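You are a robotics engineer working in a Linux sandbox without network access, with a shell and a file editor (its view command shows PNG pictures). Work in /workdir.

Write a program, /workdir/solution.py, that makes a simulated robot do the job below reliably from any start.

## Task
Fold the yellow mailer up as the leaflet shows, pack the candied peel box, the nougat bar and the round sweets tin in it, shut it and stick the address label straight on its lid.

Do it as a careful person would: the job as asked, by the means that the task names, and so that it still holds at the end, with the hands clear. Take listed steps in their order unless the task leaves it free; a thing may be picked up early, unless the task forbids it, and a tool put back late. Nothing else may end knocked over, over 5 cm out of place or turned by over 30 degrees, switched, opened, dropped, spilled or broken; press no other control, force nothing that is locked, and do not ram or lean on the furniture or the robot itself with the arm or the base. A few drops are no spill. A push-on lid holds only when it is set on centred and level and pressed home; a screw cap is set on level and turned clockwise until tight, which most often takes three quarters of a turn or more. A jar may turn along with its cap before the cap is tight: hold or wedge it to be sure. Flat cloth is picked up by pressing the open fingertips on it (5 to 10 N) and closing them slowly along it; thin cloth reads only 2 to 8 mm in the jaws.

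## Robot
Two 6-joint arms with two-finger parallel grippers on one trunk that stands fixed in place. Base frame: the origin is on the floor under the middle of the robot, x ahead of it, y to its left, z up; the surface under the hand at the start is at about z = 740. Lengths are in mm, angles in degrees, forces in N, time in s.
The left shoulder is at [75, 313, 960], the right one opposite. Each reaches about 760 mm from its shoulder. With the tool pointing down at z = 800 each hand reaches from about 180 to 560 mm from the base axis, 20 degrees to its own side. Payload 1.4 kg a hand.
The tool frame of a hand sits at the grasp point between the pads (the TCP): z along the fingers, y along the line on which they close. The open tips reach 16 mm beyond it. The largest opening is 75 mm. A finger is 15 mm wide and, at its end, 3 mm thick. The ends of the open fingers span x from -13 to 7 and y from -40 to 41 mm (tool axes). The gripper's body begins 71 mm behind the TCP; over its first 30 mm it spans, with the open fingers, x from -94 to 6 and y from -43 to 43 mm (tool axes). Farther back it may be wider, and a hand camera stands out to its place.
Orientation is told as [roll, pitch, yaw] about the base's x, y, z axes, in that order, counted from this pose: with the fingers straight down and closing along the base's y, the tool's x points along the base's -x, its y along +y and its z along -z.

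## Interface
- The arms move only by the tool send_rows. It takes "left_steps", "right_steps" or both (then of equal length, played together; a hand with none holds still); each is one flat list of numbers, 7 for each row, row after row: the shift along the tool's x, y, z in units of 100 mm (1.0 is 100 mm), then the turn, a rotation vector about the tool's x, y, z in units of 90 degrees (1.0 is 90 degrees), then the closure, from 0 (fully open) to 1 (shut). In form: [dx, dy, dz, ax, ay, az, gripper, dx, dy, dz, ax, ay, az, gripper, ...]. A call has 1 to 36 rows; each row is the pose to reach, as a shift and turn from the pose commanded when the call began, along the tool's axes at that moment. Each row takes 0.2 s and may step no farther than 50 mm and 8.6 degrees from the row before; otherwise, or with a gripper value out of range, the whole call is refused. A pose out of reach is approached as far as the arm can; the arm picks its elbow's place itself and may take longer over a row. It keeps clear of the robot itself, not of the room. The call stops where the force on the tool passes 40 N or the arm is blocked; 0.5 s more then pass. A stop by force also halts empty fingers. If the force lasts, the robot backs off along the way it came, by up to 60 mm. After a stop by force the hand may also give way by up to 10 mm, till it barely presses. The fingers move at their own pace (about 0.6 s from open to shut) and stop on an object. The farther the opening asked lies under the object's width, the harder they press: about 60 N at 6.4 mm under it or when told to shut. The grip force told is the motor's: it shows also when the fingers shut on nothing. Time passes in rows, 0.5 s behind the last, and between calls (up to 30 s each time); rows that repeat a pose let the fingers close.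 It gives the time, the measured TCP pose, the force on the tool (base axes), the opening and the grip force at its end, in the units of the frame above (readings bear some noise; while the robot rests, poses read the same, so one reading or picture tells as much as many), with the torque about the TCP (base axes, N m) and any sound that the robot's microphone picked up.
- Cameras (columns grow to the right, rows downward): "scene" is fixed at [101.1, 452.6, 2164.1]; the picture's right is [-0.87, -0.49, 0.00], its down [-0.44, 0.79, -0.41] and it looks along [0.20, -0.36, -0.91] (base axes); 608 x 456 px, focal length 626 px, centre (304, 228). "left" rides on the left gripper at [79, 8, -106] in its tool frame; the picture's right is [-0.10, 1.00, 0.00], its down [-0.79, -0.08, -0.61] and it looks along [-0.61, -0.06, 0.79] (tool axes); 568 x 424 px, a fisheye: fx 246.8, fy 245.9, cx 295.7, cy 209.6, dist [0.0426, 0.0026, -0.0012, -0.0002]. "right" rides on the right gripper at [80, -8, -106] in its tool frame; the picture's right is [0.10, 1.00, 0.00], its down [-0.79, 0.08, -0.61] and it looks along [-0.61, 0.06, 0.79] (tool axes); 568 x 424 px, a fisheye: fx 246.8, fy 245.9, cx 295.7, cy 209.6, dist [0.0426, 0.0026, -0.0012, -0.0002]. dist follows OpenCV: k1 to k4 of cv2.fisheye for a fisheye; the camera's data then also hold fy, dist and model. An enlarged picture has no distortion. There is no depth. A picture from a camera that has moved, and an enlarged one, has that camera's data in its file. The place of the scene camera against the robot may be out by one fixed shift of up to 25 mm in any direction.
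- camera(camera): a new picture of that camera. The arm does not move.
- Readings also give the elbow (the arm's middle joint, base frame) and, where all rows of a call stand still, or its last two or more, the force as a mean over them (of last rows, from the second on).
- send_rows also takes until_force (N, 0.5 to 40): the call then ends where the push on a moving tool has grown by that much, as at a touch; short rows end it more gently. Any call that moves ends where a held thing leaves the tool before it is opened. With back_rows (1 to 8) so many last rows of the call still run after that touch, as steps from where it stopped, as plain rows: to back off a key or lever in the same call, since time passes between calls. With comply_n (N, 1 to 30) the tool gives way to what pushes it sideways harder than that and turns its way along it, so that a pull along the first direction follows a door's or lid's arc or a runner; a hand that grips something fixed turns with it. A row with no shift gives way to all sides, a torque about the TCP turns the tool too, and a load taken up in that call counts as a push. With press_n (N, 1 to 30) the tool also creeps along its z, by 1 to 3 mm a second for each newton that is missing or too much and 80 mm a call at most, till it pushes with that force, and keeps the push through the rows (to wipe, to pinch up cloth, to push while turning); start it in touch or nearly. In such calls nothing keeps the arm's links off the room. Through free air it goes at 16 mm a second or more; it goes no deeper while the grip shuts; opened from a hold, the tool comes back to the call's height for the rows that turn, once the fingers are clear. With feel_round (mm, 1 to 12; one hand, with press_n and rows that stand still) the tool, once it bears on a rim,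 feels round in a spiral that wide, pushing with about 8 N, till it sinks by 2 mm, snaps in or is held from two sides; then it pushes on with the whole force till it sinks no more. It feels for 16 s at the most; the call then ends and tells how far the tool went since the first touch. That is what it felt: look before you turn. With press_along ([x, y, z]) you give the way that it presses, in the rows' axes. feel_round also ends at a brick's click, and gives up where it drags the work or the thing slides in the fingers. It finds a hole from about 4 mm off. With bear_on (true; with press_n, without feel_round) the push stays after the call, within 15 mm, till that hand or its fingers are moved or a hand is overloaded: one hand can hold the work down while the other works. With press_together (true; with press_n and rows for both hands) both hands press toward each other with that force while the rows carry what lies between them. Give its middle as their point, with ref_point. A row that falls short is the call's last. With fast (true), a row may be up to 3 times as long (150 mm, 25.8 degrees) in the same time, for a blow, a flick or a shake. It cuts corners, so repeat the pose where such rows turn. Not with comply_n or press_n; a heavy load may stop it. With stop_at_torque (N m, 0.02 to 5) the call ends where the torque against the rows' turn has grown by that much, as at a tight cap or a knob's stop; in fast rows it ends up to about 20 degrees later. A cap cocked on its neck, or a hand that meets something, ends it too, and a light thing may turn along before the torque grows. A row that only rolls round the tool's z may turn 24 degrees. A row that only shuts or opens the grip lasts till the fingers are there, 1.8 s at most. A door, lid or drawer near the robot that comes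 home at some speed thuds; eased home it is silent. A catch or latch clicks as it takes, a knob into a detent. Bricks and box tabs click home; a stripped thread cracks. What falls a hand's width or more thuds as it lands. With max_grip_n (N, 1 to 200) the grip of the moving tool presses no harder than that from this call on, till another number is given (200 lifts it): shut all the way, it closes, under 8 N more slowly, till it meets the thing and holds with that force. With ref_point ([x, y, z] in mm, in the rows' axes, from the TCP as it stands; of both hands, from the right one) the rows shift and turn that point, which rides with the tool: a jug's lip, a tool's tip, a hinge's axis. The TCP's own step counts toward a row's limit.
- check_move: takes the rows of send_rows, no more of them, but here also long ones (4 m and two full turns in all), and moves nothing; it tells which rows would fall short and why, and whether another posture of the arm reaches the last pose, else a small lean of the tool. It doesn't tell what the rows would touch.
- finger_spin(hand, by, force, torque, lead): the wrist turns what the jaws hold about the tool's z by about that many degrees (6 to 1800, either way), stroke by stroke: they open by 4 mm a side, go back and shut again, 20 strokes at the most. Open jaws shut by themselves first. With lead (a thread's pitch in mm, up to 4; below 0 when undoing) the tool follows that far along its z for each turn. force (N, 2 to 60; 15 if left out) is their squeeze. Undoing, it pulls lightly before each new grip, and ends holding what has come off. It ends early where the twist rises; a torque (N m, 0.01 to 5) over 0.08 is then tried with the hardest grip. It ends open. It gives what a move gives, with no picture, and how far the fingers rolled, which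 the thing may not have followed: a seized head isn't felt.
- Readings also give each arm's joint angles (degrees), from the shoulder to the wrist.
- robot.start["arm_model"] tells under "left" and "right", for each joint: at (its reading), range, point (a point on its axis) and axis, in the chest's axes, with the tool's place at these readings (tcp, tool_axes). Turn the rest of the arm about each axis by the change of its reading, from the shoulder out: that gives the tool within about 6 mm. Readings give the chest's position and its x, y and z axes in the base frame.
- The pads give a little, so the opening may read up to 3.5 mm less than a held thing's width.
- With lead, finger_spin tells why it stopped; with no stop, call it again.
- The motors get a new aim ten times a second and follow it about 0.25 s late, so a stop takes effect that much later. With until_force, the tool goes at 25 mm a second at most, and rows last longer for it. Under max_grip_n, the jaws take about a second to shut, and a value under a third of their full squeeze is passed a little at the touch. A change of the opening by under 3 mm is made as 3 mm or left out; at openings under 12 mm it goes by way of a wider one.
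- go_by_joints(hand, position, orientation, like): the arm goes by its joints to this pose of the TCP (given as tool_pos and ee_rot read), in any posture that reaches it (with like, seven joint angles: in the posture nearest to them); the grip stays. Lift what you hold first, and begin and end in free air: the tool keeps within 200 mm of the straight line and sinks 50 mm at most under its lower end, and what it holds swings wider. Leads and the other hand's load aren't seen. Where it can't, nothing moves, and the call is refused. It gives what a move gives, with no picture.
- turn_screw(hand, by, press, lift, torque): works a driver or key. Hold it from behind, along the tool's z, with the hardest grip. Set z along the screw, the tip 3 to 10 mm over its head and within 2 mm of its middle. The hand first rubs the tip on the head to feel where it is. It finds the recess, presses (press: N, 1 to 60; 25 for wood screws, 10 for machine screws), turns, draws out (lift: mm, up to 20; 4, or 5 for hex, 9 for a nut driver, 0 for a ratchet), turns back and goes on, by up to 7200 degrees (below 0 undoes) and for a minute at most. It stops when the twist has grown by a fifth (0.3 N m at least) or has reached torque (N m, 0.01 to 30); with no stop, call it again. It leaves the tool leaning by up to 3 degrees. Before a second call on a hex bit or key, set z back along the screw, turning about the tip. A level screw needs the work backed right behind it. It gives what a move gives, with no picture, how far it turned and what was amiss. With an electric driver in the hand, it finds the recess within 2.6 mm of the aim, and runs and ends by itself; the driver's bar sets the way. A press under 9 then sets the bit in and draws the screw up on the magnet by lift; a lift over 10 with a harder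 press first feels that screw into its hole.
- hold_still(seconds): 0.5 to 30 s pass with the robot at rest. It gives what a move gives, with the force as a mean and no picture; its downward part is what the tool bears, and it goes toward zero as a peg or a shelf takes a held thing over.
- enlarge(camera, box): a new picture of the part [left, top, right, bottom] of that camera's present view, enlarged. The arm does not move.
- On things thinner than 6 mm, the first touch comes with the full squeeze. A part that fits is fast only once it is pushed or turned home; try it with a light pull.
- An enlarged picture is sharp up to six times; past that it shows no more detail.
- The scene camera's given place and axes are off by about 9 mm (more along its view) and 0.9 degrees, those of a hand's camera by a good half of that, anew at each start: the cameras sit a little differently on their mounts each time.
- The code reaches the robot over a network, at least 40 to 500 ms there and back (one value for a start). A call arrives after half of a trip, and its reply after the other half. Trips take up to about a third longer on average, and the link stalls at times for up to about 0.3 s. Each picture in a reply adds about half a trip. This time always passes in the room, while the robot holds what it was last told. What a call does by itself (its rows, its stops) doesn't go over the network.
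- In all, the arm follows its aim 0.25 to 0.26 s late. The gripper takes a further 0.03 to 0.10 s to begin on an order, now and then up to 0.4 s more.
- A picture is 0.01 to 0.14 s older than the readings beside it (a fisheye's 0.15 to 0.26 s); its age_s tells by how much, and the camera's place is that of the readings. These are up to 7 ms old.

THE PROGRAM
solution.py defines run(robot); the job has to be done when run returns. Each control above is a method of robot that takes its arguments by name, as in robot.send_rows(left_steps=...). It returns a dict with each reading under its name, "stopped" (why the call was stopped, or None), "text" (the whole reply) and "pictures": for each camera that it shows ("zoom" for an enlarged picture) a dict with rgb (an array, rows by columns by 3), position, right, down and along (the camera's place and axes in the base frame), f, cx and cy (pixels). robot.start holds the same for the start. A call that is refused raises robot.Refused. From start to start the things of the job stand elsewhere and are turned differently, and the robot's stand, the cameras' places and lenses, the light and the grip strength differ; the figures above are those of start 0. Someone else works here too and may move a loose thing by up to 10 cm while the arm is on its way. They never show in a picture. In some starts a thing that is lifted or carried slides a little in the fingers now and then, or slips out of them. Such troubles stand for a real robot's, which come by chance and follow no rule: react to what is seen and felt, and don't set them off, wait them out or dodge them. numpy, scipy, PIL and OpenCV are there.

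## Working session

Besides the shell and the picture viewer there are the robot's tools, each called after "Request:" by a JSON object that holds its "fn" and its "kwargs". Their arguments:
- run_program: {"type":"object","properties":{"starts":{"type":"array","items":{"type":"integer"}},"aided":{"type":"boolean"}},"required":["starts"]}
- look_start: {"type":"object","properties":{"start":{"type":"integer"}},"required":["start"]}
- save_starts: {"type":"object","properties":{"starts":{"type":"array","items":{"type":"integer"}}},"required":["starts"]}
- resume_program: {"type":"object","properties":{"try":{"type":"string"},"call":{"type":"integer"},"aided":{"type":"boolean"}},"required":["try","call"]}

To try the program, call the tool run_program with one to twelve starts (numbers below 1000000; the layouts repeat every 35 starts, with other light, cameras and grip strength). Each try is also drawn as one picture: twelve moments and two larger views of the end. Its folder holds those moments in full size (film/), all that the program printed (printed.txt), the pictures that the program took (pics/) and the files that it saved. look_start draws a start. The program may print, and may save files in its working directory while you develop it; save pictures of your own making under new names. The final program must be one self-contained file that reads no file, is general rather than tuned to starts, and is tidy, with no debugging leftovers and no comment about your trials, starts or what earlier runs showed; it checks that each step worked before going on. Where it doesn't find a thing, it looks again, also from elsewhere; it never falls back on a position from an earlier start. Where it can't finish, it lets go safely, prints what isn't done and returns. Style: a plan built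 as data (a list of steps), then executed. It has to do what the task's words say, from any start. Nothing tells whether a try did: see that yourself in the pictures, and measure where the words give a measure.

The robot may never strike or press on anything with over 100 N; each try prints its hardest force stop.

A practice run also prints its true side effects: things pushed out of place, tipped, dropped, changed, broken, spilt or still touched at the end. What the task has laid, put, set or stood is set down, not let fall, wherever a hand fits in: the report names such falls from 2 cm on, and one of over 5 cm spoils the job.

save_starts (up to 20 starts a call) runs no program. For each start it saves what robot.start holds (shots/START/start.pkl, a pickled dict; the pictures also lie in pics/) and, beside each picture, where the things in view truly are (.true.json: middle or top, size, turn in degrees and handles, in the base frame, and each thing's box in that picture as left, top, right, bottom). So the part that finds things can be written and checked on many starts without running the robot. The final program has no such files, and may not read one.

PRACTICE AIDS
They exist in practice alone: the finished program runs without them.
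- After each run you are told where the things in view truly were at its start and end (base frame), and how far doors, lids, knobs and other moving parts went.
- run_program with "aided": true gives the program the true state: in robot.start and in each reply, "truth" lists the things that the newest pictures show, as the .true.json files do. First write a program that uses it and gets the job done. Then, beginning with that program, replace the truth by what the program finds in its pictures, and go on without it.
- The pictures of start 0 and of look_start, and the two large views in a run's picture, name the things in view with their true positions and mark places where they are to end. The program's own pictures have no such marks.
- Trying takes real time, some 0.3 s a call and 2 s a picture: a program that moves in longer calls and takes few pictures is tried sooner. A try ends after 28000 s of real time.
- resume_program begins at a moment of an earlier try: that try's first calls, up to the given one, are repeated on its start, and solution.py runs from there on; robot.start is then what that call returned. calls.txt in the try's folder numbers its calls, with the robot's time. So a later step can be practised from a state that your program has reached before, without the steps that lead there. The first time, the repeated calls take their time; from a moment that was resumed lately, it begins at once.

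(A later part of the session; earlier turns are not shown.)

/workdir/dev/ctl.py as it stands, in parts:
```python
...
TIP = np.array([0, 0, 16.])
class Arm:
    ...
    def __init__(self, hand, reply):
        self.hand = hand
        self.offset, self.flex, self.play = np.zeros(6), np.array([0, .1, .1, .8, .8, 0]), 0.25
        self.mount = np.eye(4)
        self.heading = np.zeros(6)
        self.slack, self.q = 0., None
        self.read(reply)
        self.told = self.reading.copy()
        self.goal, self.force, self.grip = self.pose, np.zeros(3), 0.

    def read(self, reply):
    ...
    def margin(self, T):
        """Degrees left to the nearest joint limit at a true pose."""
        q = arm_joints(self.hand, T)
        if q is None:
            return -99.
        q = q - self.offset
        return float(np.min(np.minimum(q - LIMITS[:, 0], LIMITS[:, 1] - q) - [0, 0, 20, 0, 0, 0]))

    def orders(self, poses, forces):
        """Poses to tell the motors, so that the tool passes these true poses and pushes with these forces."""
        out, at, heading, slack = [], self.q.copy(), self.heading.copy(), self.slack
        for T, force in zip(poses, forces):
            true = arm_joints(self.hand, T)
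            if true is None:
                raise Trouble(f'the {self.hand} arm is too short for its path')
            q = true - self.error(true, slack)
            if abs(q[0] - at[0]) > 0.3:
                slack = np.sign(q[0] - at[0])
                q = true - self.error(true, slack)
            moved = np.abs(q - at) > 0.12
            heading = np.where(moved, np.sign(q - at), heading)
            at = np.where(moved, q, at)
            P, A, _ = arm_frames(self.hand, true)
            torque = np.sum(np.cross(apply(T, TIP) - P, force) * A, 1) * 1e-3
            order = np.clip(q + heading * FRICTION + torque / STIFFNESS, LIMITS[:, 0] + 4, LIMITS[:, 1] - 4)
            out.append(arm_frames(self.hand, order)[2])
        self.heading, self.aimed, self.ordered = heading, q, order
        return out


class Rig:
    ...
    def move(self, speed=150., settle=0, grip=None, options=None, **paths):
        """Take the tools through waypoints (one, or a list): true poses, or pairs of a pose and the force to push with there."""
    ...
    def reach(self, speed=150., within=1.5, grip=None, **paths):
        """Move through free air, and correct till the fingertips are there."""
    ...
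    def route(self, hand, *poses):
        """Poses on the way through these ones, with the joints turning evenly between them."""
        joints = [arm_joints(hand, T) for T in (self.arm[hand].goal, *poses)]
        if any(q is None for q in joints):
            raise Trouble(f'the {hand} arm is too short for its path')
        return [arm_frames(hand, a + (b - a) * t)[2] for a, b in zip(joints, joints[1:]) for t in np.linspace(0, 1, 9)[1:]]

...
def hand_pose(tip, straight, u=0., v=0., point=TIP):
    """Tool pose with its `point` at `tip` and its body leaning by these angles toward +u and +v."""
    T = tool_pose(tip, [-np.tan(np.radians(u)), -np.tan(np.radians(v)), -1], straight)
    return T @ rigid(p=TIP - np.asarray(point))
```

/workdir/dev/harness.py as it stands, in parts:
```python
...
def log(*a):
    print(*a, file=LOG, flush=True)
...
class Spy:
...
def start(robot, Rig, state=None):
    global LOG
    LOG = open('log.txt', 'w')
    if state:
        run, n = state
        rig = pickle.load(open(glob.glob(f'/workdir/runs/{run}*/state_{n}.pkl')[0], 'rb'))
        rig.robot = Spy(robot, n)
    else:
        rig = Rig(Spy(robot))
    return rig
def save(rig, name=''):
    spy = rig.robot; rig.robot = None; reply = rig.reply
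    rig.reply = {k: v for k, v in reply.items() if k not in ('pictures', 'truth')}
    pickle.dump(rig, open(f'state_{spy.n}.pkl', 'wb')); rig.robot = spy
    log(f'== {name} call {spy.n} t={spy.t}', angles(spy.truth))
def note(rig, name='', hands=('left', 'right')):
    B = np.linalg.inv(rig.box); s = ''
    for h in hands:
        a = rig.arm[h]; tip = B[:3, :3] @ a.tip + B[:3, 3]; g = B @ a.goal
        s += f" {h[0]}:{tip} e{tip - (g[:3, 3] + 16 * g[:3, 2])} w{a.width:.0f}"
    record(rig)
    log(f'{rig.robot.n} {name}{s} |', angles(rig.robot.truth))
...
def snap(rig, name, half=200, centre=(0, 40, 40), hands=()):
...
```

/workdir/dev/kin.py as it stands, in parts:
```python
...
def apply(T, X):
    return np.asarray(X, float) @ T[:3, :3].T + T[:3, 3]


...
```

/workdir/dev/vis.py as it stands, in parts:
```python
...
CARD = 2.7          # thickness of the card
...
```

View /workdir/pics/leaf.png

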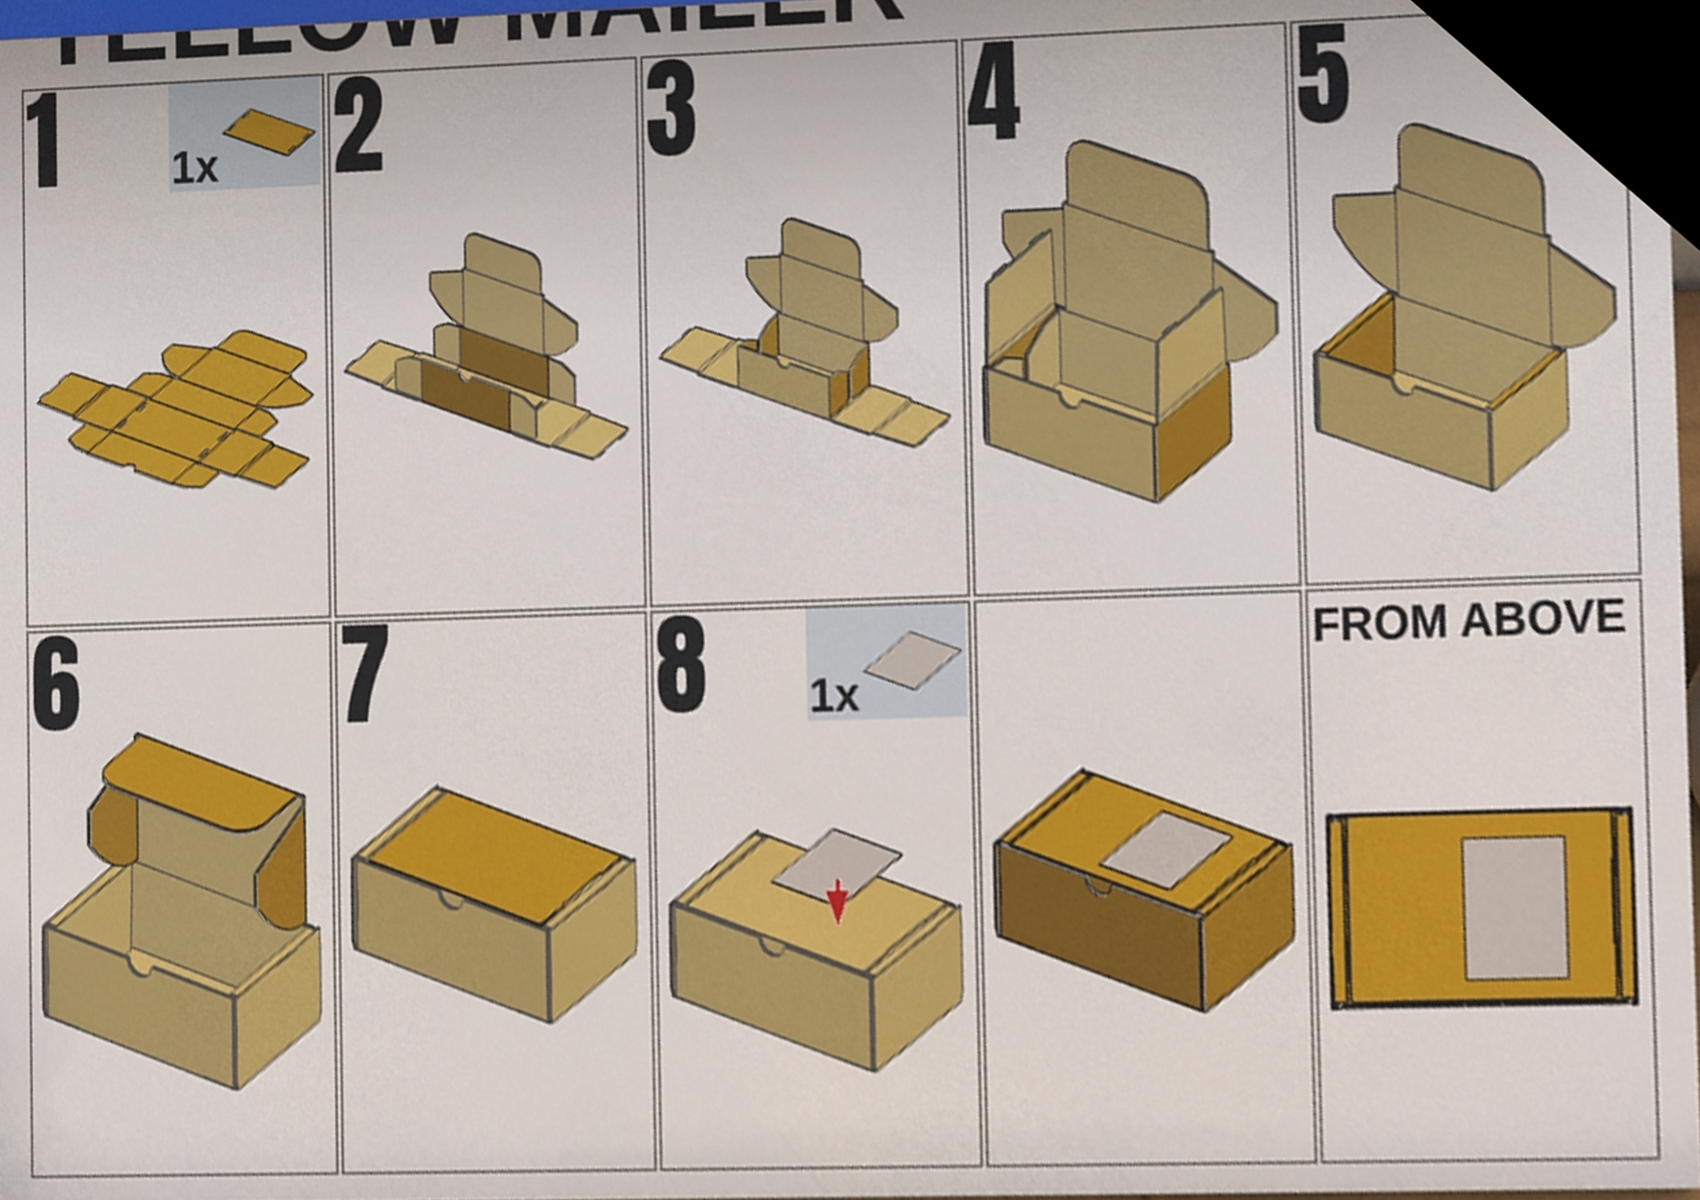

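```bash
cd /workdir; cat dev/plan.py dev/geo.py dev/vis.py dev/show.py; nproc; free -g
```

```text
"""Dev only: articulated mailer, clearances of hand poses (given in the mailer's frame), drawings."""
from geo import *
import pickle
np.set_printoptions(suppress=True,precision=1,linewidth=200)
def panels(a):
    """a: dict of hinge angles -> {name: (T, polygon)}; polygon in flat coordinates, T takes flat (u,v,z) to the folded frame."""
    def hinge(p,axis,ang):
        R=rot(axis,ang); p=np.array([*p,1.5]); return rigid(R,p-R@p)
    g=lambda k:a.get(k,0); out={}
    rect=lambda u0,u1,v0,v1:np.array([(u0,v0),(u1,v0),(u1,v1),(u0,v1)],float)
    out['base']=(np.eye(4),rect(-88.3,88.3,-54,54))
    F=hinge((0,-54),(-1,0,0),g('F')); Bk=hinge((0,54),(1,0,0),g('B')); L=Bk@hinge((0,127),(1,0,0),g('lid'))
    out['F']=(F,rect(-84.9,84.9,-126.3,-54)); out['B']=(Bk,rect(-84.9,84.9,54,126.8)); out['lid']=(L,rect(-76.6,76.6,127,229.6))
    out['tuck']=(L@hinge((0,229.6),(1,0,0),g('tuck')),np.array([(-71.8,229.6),(71.8,229.6),(71.8,274),(65.5,290.5),(49,296),(-49,296),(-65.5,290.5),(-71.8,274)]))
    ear=np.array([(84.9,56.5),(130.5,56.5),(134.4,60.5),(134.4,108.5),(109.5,122.8),(84.9,124.5)])
    wing=np.array([(76.6,129),(88,130.5),(99,135),(110,142),(125,156),(140,173),(140,201.5),(76.6,223.5)])
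    for s,n in ((1,'r'),(-1,'l')):
        ax=(0,-s,0); m=np.array([s,1])
        out[n+'fe']=(F@hinge((s*84.9,0),ax,g(n+'fe')),ear*[s,-1]); out[n+'be']=(Bk@hinge((s*84.9,0),ax,g(n+'be')),ear*m)
        out[n+'W']=(L@hinge((s*76.6,0),ax,g(n+'W')),wing*m)
        O=hinge((s*88.3,0),ax,g(n+'O')); T=O@hinge((s*161.3,0),ax,g(n+'T')); I=T@hinge((s*168.2,0),ax,g(n+'I'))
        out[n+'O']=(O,rect(88.3,161.3,-54.8,54.8)*m); out[n+'T']=(T,rect(161.3,168.2,-51,51)*m); out[n+'I']=(I,np.array([(168.2,-51),(238,-48),(238,48),(168.2,51)])*m)
    return out
def panel_dist(T,poly,X):
    """distance of points to a panel (3 thick)"""
    Y=apply(inv(T),X); P=Y[:,:2]; d=np.full(len(P),1e9); sg=[]
    for a,b in zip(poly,np.roll(poly,-1,0)):
        e=b-a; t=np.clip((P-a)@e/(e@e),0,1); d=np.minimum(d,np.linalg.norm(P-a-t[:,None]*e,axis=1)); sg.append(e[0]*(P-a)[:,1]-e[1]*(P-a)[:,0])
    sg=np.array(sg); d[(sg>=0).all(0)|(sg<=0).all(0)]=0
    return np.hypot(d,np.abs(Y[:,2]-1.5))-1.5
class Fake(Arm):
    def __init__(s,hand):
        s.hand=hand; s.offset=np.zeros(6); s.flex=np.zeros(6); s.play=0; s.slack=0; s.heading=np.zeros(6)
def ordered(hand,T,F):
    q=arm_joints(hand,T); P,A,_=arm_frames(hand,q)
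    return arm_frames(hand,q+np.sum(np.cross(apply(T,TIP)-P,F)*A,1)*1e-3/STIFFNESS)[2]
BOXES=[(312,138),(340,60),(339,13),(364,-58),(426,-100),(444,-46),(435,34),(391,70)]
def check(name,boxes=BOXES,angles=None,near=12,**hands):
    """hands: left=(T, width, force) in the mailer's frame"""
    rows=[]
    for b in boxes:
        B=flat_pose(b[0],b[1],b[2] if len(b)>2 else -90); pts={}; cmd={}; r={}
        for h,(T,w,*f) in hands.items():
            W=B@T; r['m'+h[0]]=Fake(h).margin(W)
            if r['m'+h[0]]<-50: continue
            pts[h]=arm_pts(h,W,w); r['deck'+h[0]]=deck_dist(pts[h]).min(); r['q3'+h[0]]=-arm_joints(h,W)[2]
            C=ordered(h,W,B[:3,:3]@np.array(f[0],float)) if f else W
            cmd[h]=arm_pts(h,C,w) if arm_joints(h,C) is not None else pts[h]
        if len(pts)==2: r['arms']=arms_dist(*pts.values())[0]; r['cmd']=arms_dist(*cmd.values())[0]
        rows.append(r)
    keys=sorted({k for r in rows for k in r})
    s=name+': '+' '.join(f"{k}={min(r.get(k,99) for r in rows):.0f}@{int(np.argmin([r.get(k,99) for r in rows]))}" for k in keys)
    for h,(T,w,*f) in hands.items():
        X=apply(T,gripper_pts(h,w)); body=X[np.linalg.norm(X-apply(T,TIP),axis=1)>w/2+20]
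        s+=f' | {h[0]} low={X[:,2].min():.0f},{body[:,2].min():.0f}'
        if angles is not None:
            for n,(P,poly) in panels(angles).items():
                d=panel_dist(P,poly,X)
                if d.min()<near and n!='base': s+=f' {n}:{d.min():.0f}({apply(inv(T),X[d.argmin()])[2]:.0f})'
    print(s)
def draw(angles,box=(400,0),**hands):
    """three views: from the robot, from the right, from above"""
    ims=[]; B=flat_pose(*box,-90)
    for ax,lo,hi in (((0,2),(-300,-10),(300,290)),((1,2),(-240,-10),(200,290)),((0,1),(-300,-160),(300,140))):
        im=np.full((hi[1]-lo[1],hi[0]-lo[0],3),255,np.uint8)
        px=lambda X:np.c_[X[:,ax[0]]-lo[0],hi[1]-X[:,ax[1]]].astype(int)
        for (h,(T,w,*f)),col in zip(hands.items(),((200,120,60),(60,60,220))):
            X=apply(inv(B),arm_pts(h,B@T,w)) if arm_joints(h,B@T) is not None else apply(T,gripper_pts(h,w))
            for p in px(X): cv2.circle(im,tuple(map(int,p)),0,col,-1)
        for n,(P,poly) in panels(angles).items():
            cv2.polylines(im,[px(apply(P,np.c_[poly,np.full(len(poly),1.5)]))],True,(0,130,0),1)
        ims.append(im)
    return np.hstack(ims)
def sheet(ims): cv2.imwrite('/workdir/pics/t.png',np.vstack(ims))
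def finger(T0,w,toward):
    """tool point of the fingertip that lies toward this direction"""
    return np.array([0,np.sign(T0[:3,1]@np.array(toward,float))*w/2,16])
"""Dev only: surface points of the gripper and wrist, card panels, clearances."""
from ctl import *
from scipy.spatial import cKDTree, ConvexHull
def finger_pts(width):
    P=[]
    for d in np.r_[0:70:3,76]:
        z=16-d; xl=np.interp(d,[0,48,67,76],[-6,-56,-95,-95]); t=np.interp(d,[0,10,28,45,68,76],[2.2,4,8,14,25,27])
        for x in np.linspace(xl,6,int((6-xl)/4)+2):
            for s in (-1,1):
                P+=[(x,s*width/2,z),(x,s*(width/2+t),z)]
                if x in (xl,6): P+=[(x,s*(width/2+k*t),z) for k in (.25,.5,.75)]
    return np.array(P)
def boxpts(lo,hi,step=7):
    ax=[np.linspace(a,b,int((b-a)/step)+2) for a,b in zip(lo,hi)]
    G=np.stack(np.meshgrid(*ax),-1).reshape(-1,3)
    return G[((G==lo)|(G==hi)).any(1)]
def cyl(a,b,r,step=9):
    a,b=np.array(a,float),np.array(b,float); d=(b-a)/np.linalg.norm(b-a); e=np.cross(d,[.3,.5,.81]); e/=np.linalg.norm(e); f=np.cross(d,e)
    ring=[np.cos(t)*e+np.sin(t)*f for t in np.linspace(0,6.283,int(6.283*r/step)+2)]
    return np.array([a+(b-a)*s+r*q for s in np.linspace(0,1,int(np.linalg.norm(b-a)/step)+2) for q in ring]+[c+r*k*q for c in (a,b) for k in (.3,.65) for q in ring[::2]])
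_c={}
def gripper_pts(hand,width,cam=True):
    k=(hand,round(width),cam)
    if k not in _c:
        s=SIDE[hand]; w=max(43,width/2+27)
        P=[finger_pts(width),boxpts([-95,-w,-68],[6,w,-60]),boxpts([-95,-43,-88],[6,43,-68]),cyl([-44,0,-88],[-44,0,-145],29)]
        if cam: P+=[cyl([-15,0,-123],[80,-8*s,-123],6),boxpts([72,-8*s-14,-132],[102,-8*s+14,-102])]
        _c[k]=np.vstack(P)
    return _c[k]
def arm_pts(hand,T,width=0,cam=True):
    q=arm_joints(hand,T); P,A,_=arm_frames(hand,q)
    W=P[4]; z=T[:3,2]
    out=[apply(T,gripper_pts(hand,width,cam)),cyl(W+22*z,W-35*z,30),cyl(W-30*A[4],W+ 55*SIDE[hand]*-A[4],30),cyl(P[3]-35*A[3],P[3]+35*A[3],31),cyl(P[3],W,28)]
    up=np.cross(A[2],P[3]-P[2]); up/=np.linalg.norm(up)
    out.append(cyl(P[2]-45*up,P[3],26,14))
    return np.vstack(out)
def deck_dist(X):
    lo,hi=np.array([-80,-410,850]),np.array([160,410,893])
    return np.linalg.norm(np.maximum(np.maximum(lo-X,X-hi),0),axis=1)
def arms_dist(A,B):
    d,i=cKDTree(A).query(B); k=d.argmin(); return d[k],i[k],k
from kin import *

CARD = 2.7          # thickness of the card


class View:
    """A picture with its camera; `pose` takes camera axes (right, down, along) to the base frame."""

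    def __init__(self, picture):
        self.rgb = picture['rgb']
        R = Rot.from_matrix(np.array([picture['right'], picture['down'], picture['along']]).T).as_matrix()
        self.told = rigid(R, picture['position'])
        self.pose = self.told.copy()
        self.f = np.array([picture['f'], picture.get('fy', picture['f'])])
        self.centre = np.array([picture['cx'], picture['cy']]) - 0.5
        self.dist = picture.get('dist')
        smooth = cv2.GaussianBlur(self.rgb.astype(np.float32), (0, 0), 0.7)
        r, g, b = smooth[..., 0], smooth[..., 1], smooth[..., 2]
        self.bright = np.maximum(r, g)
        self.yellow = (g - b) / (r + g + b + 30) * 3

    def project(self, X, pose=None):
        pose = self.pose if pose is None else pose
        c = (np.asarray(X, float) - pose[:3, 3]) @ pose[:3, :3]
        if self.dist is None:
            return c[..., :2] / c[..., 2:] * self.f + self.centre
        r = np.hypot(c[..., 0], c[..., 1]) + 1e-9
        t = np.minimum(np.arctan2(r, c[..., 2]), 1.6)
        k = self.dist
        d = t * (1 + t ** 2 * (k[0] + t ** 2 * (k[1] + t ** 2 * (k[2] + t ** 2 * k[3]))))
        return c[..., :2] * (d / r)[..., None] * self.f + self.centre

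    def sample(self, image, px, outside=0):
        px = np.asarray(px, np.float32)
        flat = px.reshape(px.shape[0], -1, 2)
        out = cv2.remap(image, flat[..., 0], flat[..., 1], cv2.INTER_LINEAR, borderValue=outside)
        return out.reshape(px.shape[:-1] + image.shape[2:])


HALF = [(0, -115.5), (7.5, -118.5), (11, -126.3), (84.9, -126.3), (84.9, -124.5), (109.5, -122.5), (134.4, -108.5), (134.4, -60.5),
        (130.5, -56.5), (86, -56.5), (86, -54.5), (93, -54.8), (161.3, -54.8), (161.3, -51), (237.9, -48), (237.9, 48), (161.3, 51),
        (161.3, 54.8), (93, 54.8), (86, 54.5), (86, 56.5), (130.5, 56.5), (134.4, 60.5), (134.4, 108.5), (109.5, 122.8), (84.9, 124.5), (84.9, 126.8),
        (76.6, 126.8), (76.6, 129), (88, 130.5), (99, 135), (110, 142), (125, 156), (140, 173), (140, 201.5), (76.6, 223.5), (76.6, 229.6),
        (71.8, 229.6), (71.8, 274), (70, 284), (65.5, 290.5), (58, 294.8), (49, 296), (0, 296)]
OUTLINE = np.array(HALF + [(-u, v) for u, v in HALF[-2:0:-1]])


def edge_samples(polygon, step=5., shortest=10.):
    """Points along a counter-clockwise polygon's longer sides, with their outward normals."""
    points, normals, ids = [], [], []
    for i, (a, b) in enumerate(zip(polygon, np.roll(polygon, -1, 0))):
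        length = np.linalg.norm(b - a)
        if length >= shortest:
            d = (b - a) / length
            for t in np.linspace(3, length - 3, int(length / step)):
                points.append(a + t * d)
                normals.append([d[1], -d[0]])
                ids.append(i)
    return np.array(points), np.array(normals), np.array(ids)


def blank_samples():
    p, n, ids = edge_samples(OUTLINE)
    slit = (np.abs(np.abs(p[:, 1]) - 55.5) < 3) & (np.abs(p[:, 0]) < 138)
    tab = (np.abs(p[:, 0]) > 237) & (np.abs(np.abs(p[:, 1]) - 28) < 13)
    keep = ~slit & ~tab
    return np.c_[p[keep], np.full(keep.sum(), CARD)], np.c_[n[keep], np.zeros(keep.sum())], ids[keep]


def find_edges(view, pose, X, N, reach):
    """Where yellow ends near each model point: pixels, image normals and which were found."""
    px = view.project(X, pose)
    along = view.project(X + np.cross([0, 0, 1.], N), pose) - px
    n = np.c_[along[:, 1], -along[:, 0]]
    n /= np.linalg.norm(n, axis=1, keepdims=True) + 1e-9
    n *= np.sign(np.sum(n * (view.project(X + N, pose) - px), 1, keepdims=True))
    ts = np.arange(-reach - 3, reach + 3.01, 0.5)
    line = px[:, None] + ts[None, :, None] * n[:, None]
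    y, v = view.sample(view.yellow, line), view.sample(view.bright, line)
    drop = (y[:, 4:-8] - y[:, 8:-4]) * (np.minimum(v[:, :-12], v[:, 12:]) > 0.45 * v[:, :-12].clip(90))
    k = np.argmax(drop, 1).clip(1, drop.shape[1] - 2)
    i = np.arange(len(k))
    a, b, c = drop[i, k - 1], drop[i, k], drop[i, k + 1]
    t = ts[k + 6] + 0.5 * np.clip((a - c) / (2 * np.minimum(a - 2 * b + c, -1e-6)), -1, 1)
    return px + t[:, None] * n, n, (b > 0.1) & (b >= np.maximum(a, c))


def fit_camera(view, T, reaches=(20, 10, 5, 3, 2)):
    """Camera pose that lays the flat blank at T over its picture."""
    X, N, _ = blank_samples()
    X, N = apply(T, X), N @ T[:3, :3].T
    pose = view.pose
    for reach in reaches:
        px, n, ok = find_edges(view, pose, X, N, reach)
        def errors(x):
            return np.r_[np.sum((view.project(X[ok], pose @ twist(x)) - px[ok]) * n[ok], 1), x * 0.003]
        fit = least_squares(errors, np.zeros(6), loss='cauchy', f_scale=reach / 5, x_scale=[1, 1, 1, .2, .2, .2])
        pose = pose @ twist(fit.x)
    return pose, fit.fun[:-6], ok


TABLE = 740.


def flat_pose(x, y, yaw, z=TABLE):
    return rigid(rot([0, 0, 1], yaw), [x, y, z])


def top_view(view, image, T, half, step):
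    """The picture as seen from straight above on the plane z = 0 of T; rows run along v, columns along u."""
    uu, vv = np.meshgrid(np.arange(-half[0], half[0] + 1e-6, step), np.arange(-half[1], half[1] + 1e-6, step))
    return view.sample(image, view.project(apply(T, np.stack([uu, vv, 0 * uu], -1))))


def find_blank(view):
    """Pose of the flat blank by its outline, and how well it matches (0 to 1)."""
    step, half, size = 5., 650, 330
    field = top_view(view, view.yellow * (view.bright > 60), flat_pose(400, 0, 0, TABLE + CARD), (half, half), step)
    field = np.clip(field, np.percentile(field[field > 0], 60), None).astype(np.float32)
    best = (-1, None)
    for yaw in range(0, 360, 3):
        shape = np.zeros((int(2 * size / step) + 1,) * 2, np.float32)
        corners = (OUTLINE @ rot([0, 0, 1], yaw)[:2, :2].T + size) / step
        cv2.fillPoly(shape, [np.round(corners * 16).astype(np.int32)], 1, shift=4)
        rim = cv2.dilate(shape, np.ones((11, 11))) - shape
        score = cv2.matchTemplate(field, shape / shape.sum() - rim / rim.sum(), cv2.TM_CCORR)
        _, top, _, (i, j) = cv2.minMaxLoc(score)
        if top > best[0]:
            best = (top, flat_pose(400 - half + size + i * step, -half + size + j * step, yaw))
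    return best[1], best[0]


def fingertips(view, tool, width):
    """The two fingertips in a hand camera's picture: model points (tool axes) and their pixels."""
    tips = np.array([[6, s * (width / 2 + 1), 16] for s in (-1, 1)])
    guess = view.project(apply(tool, tips))
    up = np.array([guess[1, 1] - guess[0, 1], guess[0, 0] - guess[1, 0]])
    up /= np.linalg.norm(up)
    dark = (view.bright < 0.42 * np.percentile(view.bright, 75)).astype(np.uint8)
    core = cv2.morphologyEx(dark, cv2.MORPH_OPEN, np.ones((7, 7)))
    count, labels = cv2.connectedComponents(core)
    found = []
    for tip, px in zip(tips, guess):
        i, j = np.round(view.project(apply(tool, tip + [-8, 0, -22]))).astype(int)
        near = labels[max(j - 40, 0):j + 40, max(i - 60, 0):i + 60]
        if not near.any():
            return None
        finger = (labels == np.bincount(near[near > 0]).argmax()).astype(np.uint8)
        pts = np.argwhere(cv2.dilate(finger, np.ones((5, 5))) & dark)[:, ::-1].astype(float)
        height = pts @ up
        end = pts[height > height.max() - 3].mean(0)
        found.append(end + up * (height.max() - end @ up))
    found = np.array(found)
    return (tips, found) if np.abs(found - guess).max() < 70 else None
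import sys,glob,cv2,numpy as np
d=sorted(glob.glob('/workdir/runs/'+(sys.argv[1] if len(sys.argv)>1 and sys.argv[1]!='-' else '')+'*'))[-1]
cols=int(sys.argv[2]) if len(sys.argv)>2 else 3
fs=sorted(glob.glob(d+'/snap_*.png'))
if len(sys.argv)>3: fs=eval('fs['+sys.argv[3]+']')
tiles=[]
for f in fs:
    im=cv2.imread(f); n=round(im.shape[1]/610)
    tiles+= [cv2.resize(t,(608,456)) for t in np.array_split(im,n,1)]
if tiles:
    tiles+= [0*tiles[0]]*(-len(tiles)%cols)
    im=np.vstack([np.hstack(tiles[i:i+cols]) for i in range(0,len(tiles),cols)])
    k=min(1,1600/im.shape[1],1400/im.shape[0]); cv2.imwrite('/workdir/pics/t.png',cv2.resize(im,None,fx=k,fy=k,interpolation=cv2.INTER_AREA))
print(d,len(fs))
2
               total        used        free      shared  buff/cache   available
Mem:               3           0           3           0           0           3
Swap:              0           0           0
```

View /workdir/start0/pics/000_scene.png

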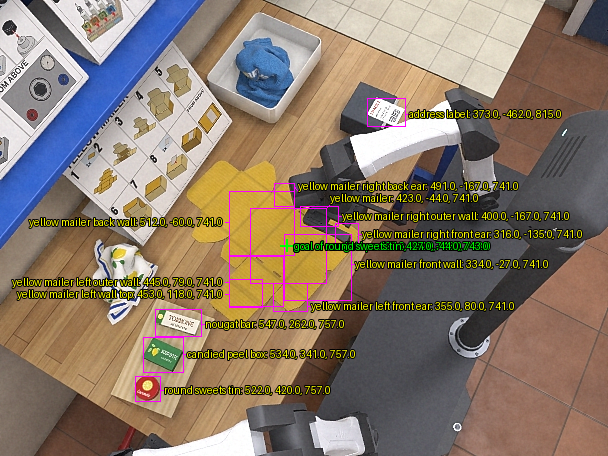

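```bash
cd /workdir; python3 - <<'E'
import re
s=open('dev/ctl.py').read()
s=s.replace("self.goal, self.force, self.grip = self.pose, np.zeros(3), 0.","self.goal, self.force, self.grip, self.point = self.pose, np.zeros(3), 0., TIP")
s=s.replace("torque = np.sum(np.cross(apply(T, TIP) - P, force) * A, 1) * 1e-3","torque = np.sum(np.cross(apply(T, self.point) - P, force) * A, 1) * 1e-3")
open('dev/ctl.py','w').write(s)
s=open('dev/harness.py').read()
s=s.replace("        rig.robot = Spy(robot, n)\n","        rig.robot = Spy(robot, n)\n        for a in rig.arm.values(): a.__dict__.setdefault('point', np.array([0, 0, 16.]))\n")
s=s.replace("a = rig.arm[h]; tip = B[:3, :3] @ a.tip + B[:3, 3]; g = B @ a.goal\n        s += f\" {h[0]}:{tip} e{tip - (g[:3, 3] + 16 * g[:3, 2])} w{a.width:.0f}\"",
"a = rig.arm[h]; p = B @ a.pose; g = B @ a.goal; tip = p[:3, :3] @ a.point + p[:3, 3]; lean = np.degrees(np.arctan2(-p[:2, 2], -p[2, 2]))\n        s += f\" {h[0]}:{tip} e{tip - (g[:3, 3] + g[:3, :3] @ a.point)} L{lean.round()} w{a.width:.1f}\"")
open('dev/harness.py','w').write(s)
E
cat > solution.py <<'E'
import sys; sys.path.insert(0,'/workdir/dev')
from ctl import *
from harness import *
def peel(rig,h,pivot,out,straight,G,D,P,top=33):
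    B=rig.box; arm=rig.arm[h]; out=np.array(out,float); W=lambda f: B[:3,:3]@np.array(f,float)
    y=np.cross([0,0,-1],straight); point=np.array([0,-38.7*np.sign(y@out),16]); arm.point=point
    pose=lambda lean,z=CARD: B@hand_pose([*pivot,z],straight,*(-lean*out[:2]),point)
    log('margins',[round(arm.margin(pose(a))) for a in (-3,15,top)])
    rig.move(200,0,grip={h:0},**{h:rig.route(h,pose(-3,70))})
    rig.reach(80,1.,**{h:pose(-3,12)}); note(rig,'over',[h])
    rig.move(30,2,**{h:[(pose(-3),W([0,0,-2])),(pose(-3),W([0,0,-D]))]}); note(rig,'down',[h])
    f=W([0,0,-D])-P*W(out)
    rig.move(30,5,grip={h:1},options={'max_grip_n':G},**{h:[(pose(-3),f)]}); note(rig,'shut',[h])
    for a in (6,15,24,top):
        rig.move(40,1,**{h:[(pose(a),f)]}); note(rig,f'lean {a}',[h])
    snap(rig,'up',half=260,hands=[h])
    rig.move(40,2,grip={h:0},**{h:[(pose(top),W([0,0,-D]))]}); note(rig,'open',[h])
    rig.move(80,0,**{h:[pose(top,5),pose(top,60)]}); note(rig,'off',[h])
def run(robot):
    rig=start(robot,Rig,('007',35))
    try:
        peel(rig,'right',(40,-54),(0,-1,0),(1,0,0),6,15,2,28)
        peel(rig,'right',(165.5,0),(1,0,0),(0,-1,0),6,15,2,38)
        peel(rig,'right',(105,51),(0,1,0),(1,0,0),6,15,2,38)
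        snap(rig,'end',half=260); save(rig)
    except Exception:
        log(traceback.format_exc())
E
```

```text
(no output)
```

Request:
{"fn": "resume_program", "kwargs": {"try": "007_start14", "call": 35, "aided": true}}

```text
start 14: the program ran to its end; ended at 159 s after 46 calls; force stops 0; side effects: none; picture: runs/022_start14/film.png
truly, at the start (base frame, mm): yellow mailer middle [435.0, -54.0, 741.0], turned -87.0 degrees; candied peel box middle [536.0, 330.0, 757.0], turned -19.0 degrees; yellow mailer inside top [439.0, -54.0, 743.0], turned -87.0 degrees; nougat bar middle [556.0, 408.0, 757.0], turned -12.0 degrees; round sweets tin middle [516.0, 253.0, 757.0], turned -15.0 degrees; address label middle [438.0, -421.0, 815.0], turned -90.0 degrees; yellow mailer right front ear middle [352.0, -168.0, 741.0], turned to -0.0 degrees (shut 90.0, open 0.0); yellow mailer front wall middle [345.0, -59.0, 741.0], turned to 0.0 degrees (shut 90.0, open 0.0); yellow mailer right outer wall middle [442.0, -179.0, 741.0], turned to -0.0 degrees (shut 90.0, open 0.0); yellow mailer right wall top middle [444.0, -219.0, 741.0], turned to 0.0 degrees (shut 90.0, open 0.0); yellow mailer left front ear middle [340.0, 50.0, 741.0], turned to -0.0 degrees (shut 90.0, open 0.0); yellow mailer right inner wall middle [446.0, -258.0, 741.0], turned to 0.0 degrees (shut 90.0, open 0.0); yellow mailer right back ear middle [530.0, -158.0, 741.0], turned to 0.0 degrees (shut 90.0, open 0.0); yellow mailer back wall middle [525.0, -49.0, 741.0], turned to -0.0 degrees (shut 90.0, open 0.0); yellow mailer left outer wall middle [428.0, 70.0, 741.0], turned to -0.0 degrees (shut 90.0, open 0.0); yellow mailer left wall top middle [426.0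, 110.0, 741.0], turned to 0.0 degrees (shut 90.0, open 0.0)
truly, at the end (base frame, mm): yellow mailer middle [412.0, -53.0, 742.0], turned -90.0 degrees; candied peel box middle [536.0, 330.0, 757.0], turned -19.0 degrees; yellow mailer inside top [416.0, -53.0, 743.0], turned -90.0 degrees; nougat bar middle [556.0, 408.0, 757.0], turned -12.0 degrees; round sweets tin middle [516.0, 253.0, 757.0], turned -15.0 degrees; address label middle [438.0, -421.0, 815.0], turned -90.0 degrees; yellow mailer right back ear middle [500.0, -163.0, 742.0], turned to 0.0 degrees (shut 90.0, open 0.0); yellow mailer right lid wing middle [590.0, -158.0, 742.0], turned to 0.0 degrees (shut 90.0, open 0.0); yellow mailer back wall middle [502.0, -54.0, 742.0], turned to -0.0 degrees (shut 90.0, open 0.0); yellow mailer right outer wall middle [411.0, -178.0, 742.0], turned to 0.0 degrees (shut 90.0, open 0.0); yellow mailer right wall top middle [411.0, -218.0, 742.0], turned to -0.3 degrees (shut 90.0, open 0.0); yellow mailer lid middle [591.0, -54.0, 742.0], turned to 0.0 degrees (shut 90.0, open 0.0); yellow mailer right inner wall middle [411.0, -256.0, 751.0], turned to 15.4 degrees (shut 90.0, open 0.0); yellow mailer right front ear middle [322.0, -162.0, 742.0], turned to 0.0 degrees (shut 90.0, open 0.0); yellow mailer tuck flap middle [676.0, -55.0, 742.0], turned to 0.0 degrees (shut 90.0, open 0.0); yellow mailer left back ear middle [501.0, 55.0, 742.0], turned to 0.0 degrees (shut 90.0, open 0.0)
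truly, parts that move: yellow mailer right front ear turns from 90 (shut) to 0 (open) degrees: -0 at the start, -0 to -0 on the way, 0 at the end; yellow mailer front wall turns from 90 (shut) to 0 (open) degrees: 0 at the start, 0 to 0 on the way, 0 at the end; yellow mailer right outer wall turns from 90 (shut) to 0 (open) degrees: -0 at the start, -0 to -0 on the way, 0 at the end; yellow mailer right wall top turns from 90 (shut) to 0 (open) degrees: 0 at the start, -0.3 to 1.1 on the way, -0.3 at the end; yellow mailer left front ear turns from 90 (shut) to 0 (open) degrees: -0 at the start, -0 to -0 on the way, 0 at the end; yellow mailer right inner wall turns from 90 (shut) to 0 (open) degrees: 0 at the start, 0 to 38.3 on the way, 15.4 at the end; yellow mailer right back ear turns from 90 (shut) to 0 (open) degrees: 0 at the start, 0 to 0 on the way, 0 at the end; yellow mailer back wall turns from 90 (shut) to 0 (open) degrees: -0 at the start, -0 to -0 on the way, -0 at the end
```

```bash
cd /workdir; cat $(ls -d runs/* | tail -1)/log.txt; python3 dev/show.py - 3
```

```text
margins [43, 35, 15]
40 over r:[ 40.1 -53.   12.4] e[0.1 1.  0.4] L[ 0. -3.] w74.9 | box=[435.0, -54.0, 741.0],-87.0,t0
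41 down r:[ 38.6 -56.4   2.2] e[-1.4 -2.4 -0.5] L[ 0. -2.] w74.5 | box=[435.0, -54.0, 741.0],-87.0,t0
42 shut r:[ 39.1 -56.6   2.3] e[-0.9 -2.6 -0.4] L[ 0. -2.] w69.8 | box=[433.0, -54.0, 742.0],-87.0,t0
43 lean 6 r:[ 38.3 -48.6   1.4] e[-1.7  5.4 -1.3] L[0. 5.] w52.6 | box=[433.0, -54.0, 742.0],-87.0,t0
44 lean 15 r:[ 36.7 -36.1  -3.1] e[-3.3 17.9 -5.8] L[ 1. 12.] w20.7 | box=[430.0, -54.0, 742.0],-87.0,t0
45 lean 24 r:[ 34.7 -30.1 -10.3] e[ -5.3  23.9 -13. ] L[ 1. 19.] w0.0 | box=[428.0, -53.0, 742.0],-87.0,t0
46 lean 28 r:[ 34.8 -30.2 -12.8] e[ -5.2  23.8 -15.5] L[ 2. 23.] w0.0 | box=[428.0, -53.0, 742.0],-87.0,t0
48 up l:[-534.7 -179.1  220.1] e[ 0.3 -0.3  0.1] L[1. 1.] w74.9 r:[ 34.8 -30.2 -12.8] e[ -5.2  23.8 -15.5] L[ 2. 23.] w0.0 | box=[428.0, -53.0, 742.0],-87.0,t0
49 open r:[ 37.4 -62.4   2.3] e[-2.6 -8.4 -0.4] L[ 1. 30.] w74.5 | box=[428.0, -53.0, 742.0],-87.0,t0
50 off r:[ 38.7 -50.6  56.5] e[-1.3  3.4 -3.5] L[ 0. 28.] w74.9 | box=[428.0, -53.0, 742.0],-87.0,t0
margins [48, 43, 28]
55 over r:[165.4  -0.8  10.4] e[-0.1 -0.8 -1.6] L[3. 0.] w74.9 | box=[428.0, -53.0, 742.0],-87.0,t0
56 down r:[169.    0.9   0.8] e[ 3.5  0.9 -1.9] L[ 2. -0.] w74.9 | box=[428.0, -53.0, 742.0],-87.0,t0
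57 shut r:[167.1   0.7   1.9] e[ 1.6  0.7 -0.8] L[ 2. -0.] w67.9 | box=[428.0, -55.0, 742.0],-87.0,t0 rI=0.3 rT=-0.2
58 lean 6 r:[166.6   1.    2.1] e[ 1.1  1.  -0.6] L[-6. -0.] w67.9 | box=[428.0, -55.0, 741.0],-87.0,t0 rI=8.0
59 lean 15 r:[165.4   0.8   0.7] e[-0.1  0.8 -2. ] L[-14.   0.] w67.5 | box=[428.0, -55.0, 742.0],-87.0,t0 rI=16 rT=0.7
60 lean 24 r:[164.2   1.    0.4] e[-1.3  1.  -2.3] L[-23.   0.] w67.5 | box=[428.0, -55.0, 742.0],-87.0,t0 rI=24 rT=1.0
61 lean 38 r:[163.4   1.5  -1.1] e[-2.1  1.5 -3.8] L[-37.  -0.] w67.5 | box=[428.0, -55.0, 742.0],-87.0,t0 rI=38 rT=1.1
63 up l:[-534.7 -179.1  220.1] e[ 0.3 -0.3  0.1] L[1. 1.] w74.9 r:[163.4   1.5  -1.1] e[-2.1  1.5 -3.8] L[-37.  -0.] w67.5 | box=[428.0, -55.0, 742.0],-87.0,t0 rI=38 rT=1.1
64 open r:[166.4   1.5   0.6] e[ 0.9  1.5 -2.1] L[-38.   0.] w73.7 | box=[428.0, -55.0, 742.0],-87.0,t0 rI=15 rT=-0.3
65 off r:[168.6   2.1  54.6] e[ 3.1  2.1 -5.4] L[-39.  -0.] w74.5 | box=[428.0, -55.0, 742.0],-87.0,t0 rI=15 rT=-0.3
margins [25, 48, 38]
70 over r:[104.8  51.1  12.8] e[-0.2  0.1  0.8] L[-0.  3.] w74.5 | box=[428.0, -55.0, 742.0],-87.0,t0 rI=15 rT=-0.3
71 down r:[103.7  54.3   2. ] e[-1.3  3.3 -0.7] L[-1.  2.] w74.1 | box=[428.0, -55.0, 742.0],-87.0,t0 rI=15 rT=-0.3
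72 shut r:[101.5  61.1   0.8] e[-3.5 10.1 -1.9] L[0. 1.] w48.8 | box=[427.0, -55.0, 742.0],-87.0,t0 rI=15 rT=-0.3
73 lean 6 r:[101.9  40.5  -1.8] e[ -3.1 -10.5  -4.5] L[ 0. -4.] w0.0 | box=[428.0, -55.0, 742.0],-87.0,t0 rI=15 rT=-0.3
74 lean 15 r:[102.2  39.9  -6.8] e[ -2.8 -11.1  -9.5] L[  1. -13.] w0.0 | box=[428.0, -55.0, 742.0],-87.0,t0 rI=15 rT=-0.3
75 lean 24 r:[102.4  39.7 -12.9] e[ -2.6 -11.3 -15.6] L[  1. -21.] w0.0 | box=[428.0, -55.0, 742.0],-87.0,t0 rI=15 rT=-0.3
76 lean 38 r:[105.9  25.4 -19.3] e[  0.9 -25.6 -22. ] L[  1. -32.] w0.0 | box=[416.0, -55.0, 742.0],-89.0,t0 rI=15 rT=-0.3
78 up l:[-534.7 -179.2  220.2] e[ 0.3 -0.4  0.2] L[1. 1.] w74.9 r:[105.9  25.4 -19.3] e[  0.9 -25.6 -22. ] L[  1. -32.] w0.0 | box=[416.0, -55.0, 742.0],-89.0,t0 rI=15 rT=-0.3
79 open r:[103.8  51.1   0.7] e[-1.2  0.1 -2. ] L[  0. -38.] w74.1 | box=[412.0, -53.0, 742.0],-90.0,t0 rI=15 rT=-0.3
80 off r:[104.5  54.8  61.5] e[-0.5  3.8  1.5] L[  0. -39.] w74.9 | box=[412.0, -53.0, 742.0],-90.0,t0 rI=15 rT=-0.3
81 end l:[-534.7 -179.2  220.2] e[ 0.3 -0.4  0.2] L[1. 1.] w74.9 r:[104.5  54.8  61.5] e[-0.5  3.8  1.5] L[  0. -39.] w74.9 | box=[412.0, -53.0, 742.0],-90.0,t0 rI=15 rT=-0.3
==  call 81 t=158.6 box=[412.0, -53.0, 742.0],-90.0,t0 rI=15 rT=-0.3
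/workdir/runs/022_start14 4
```

```bash
cd /workdir; python3 dev/show.py - 4
```

```text
/workdir/runs/022_start14 4
```

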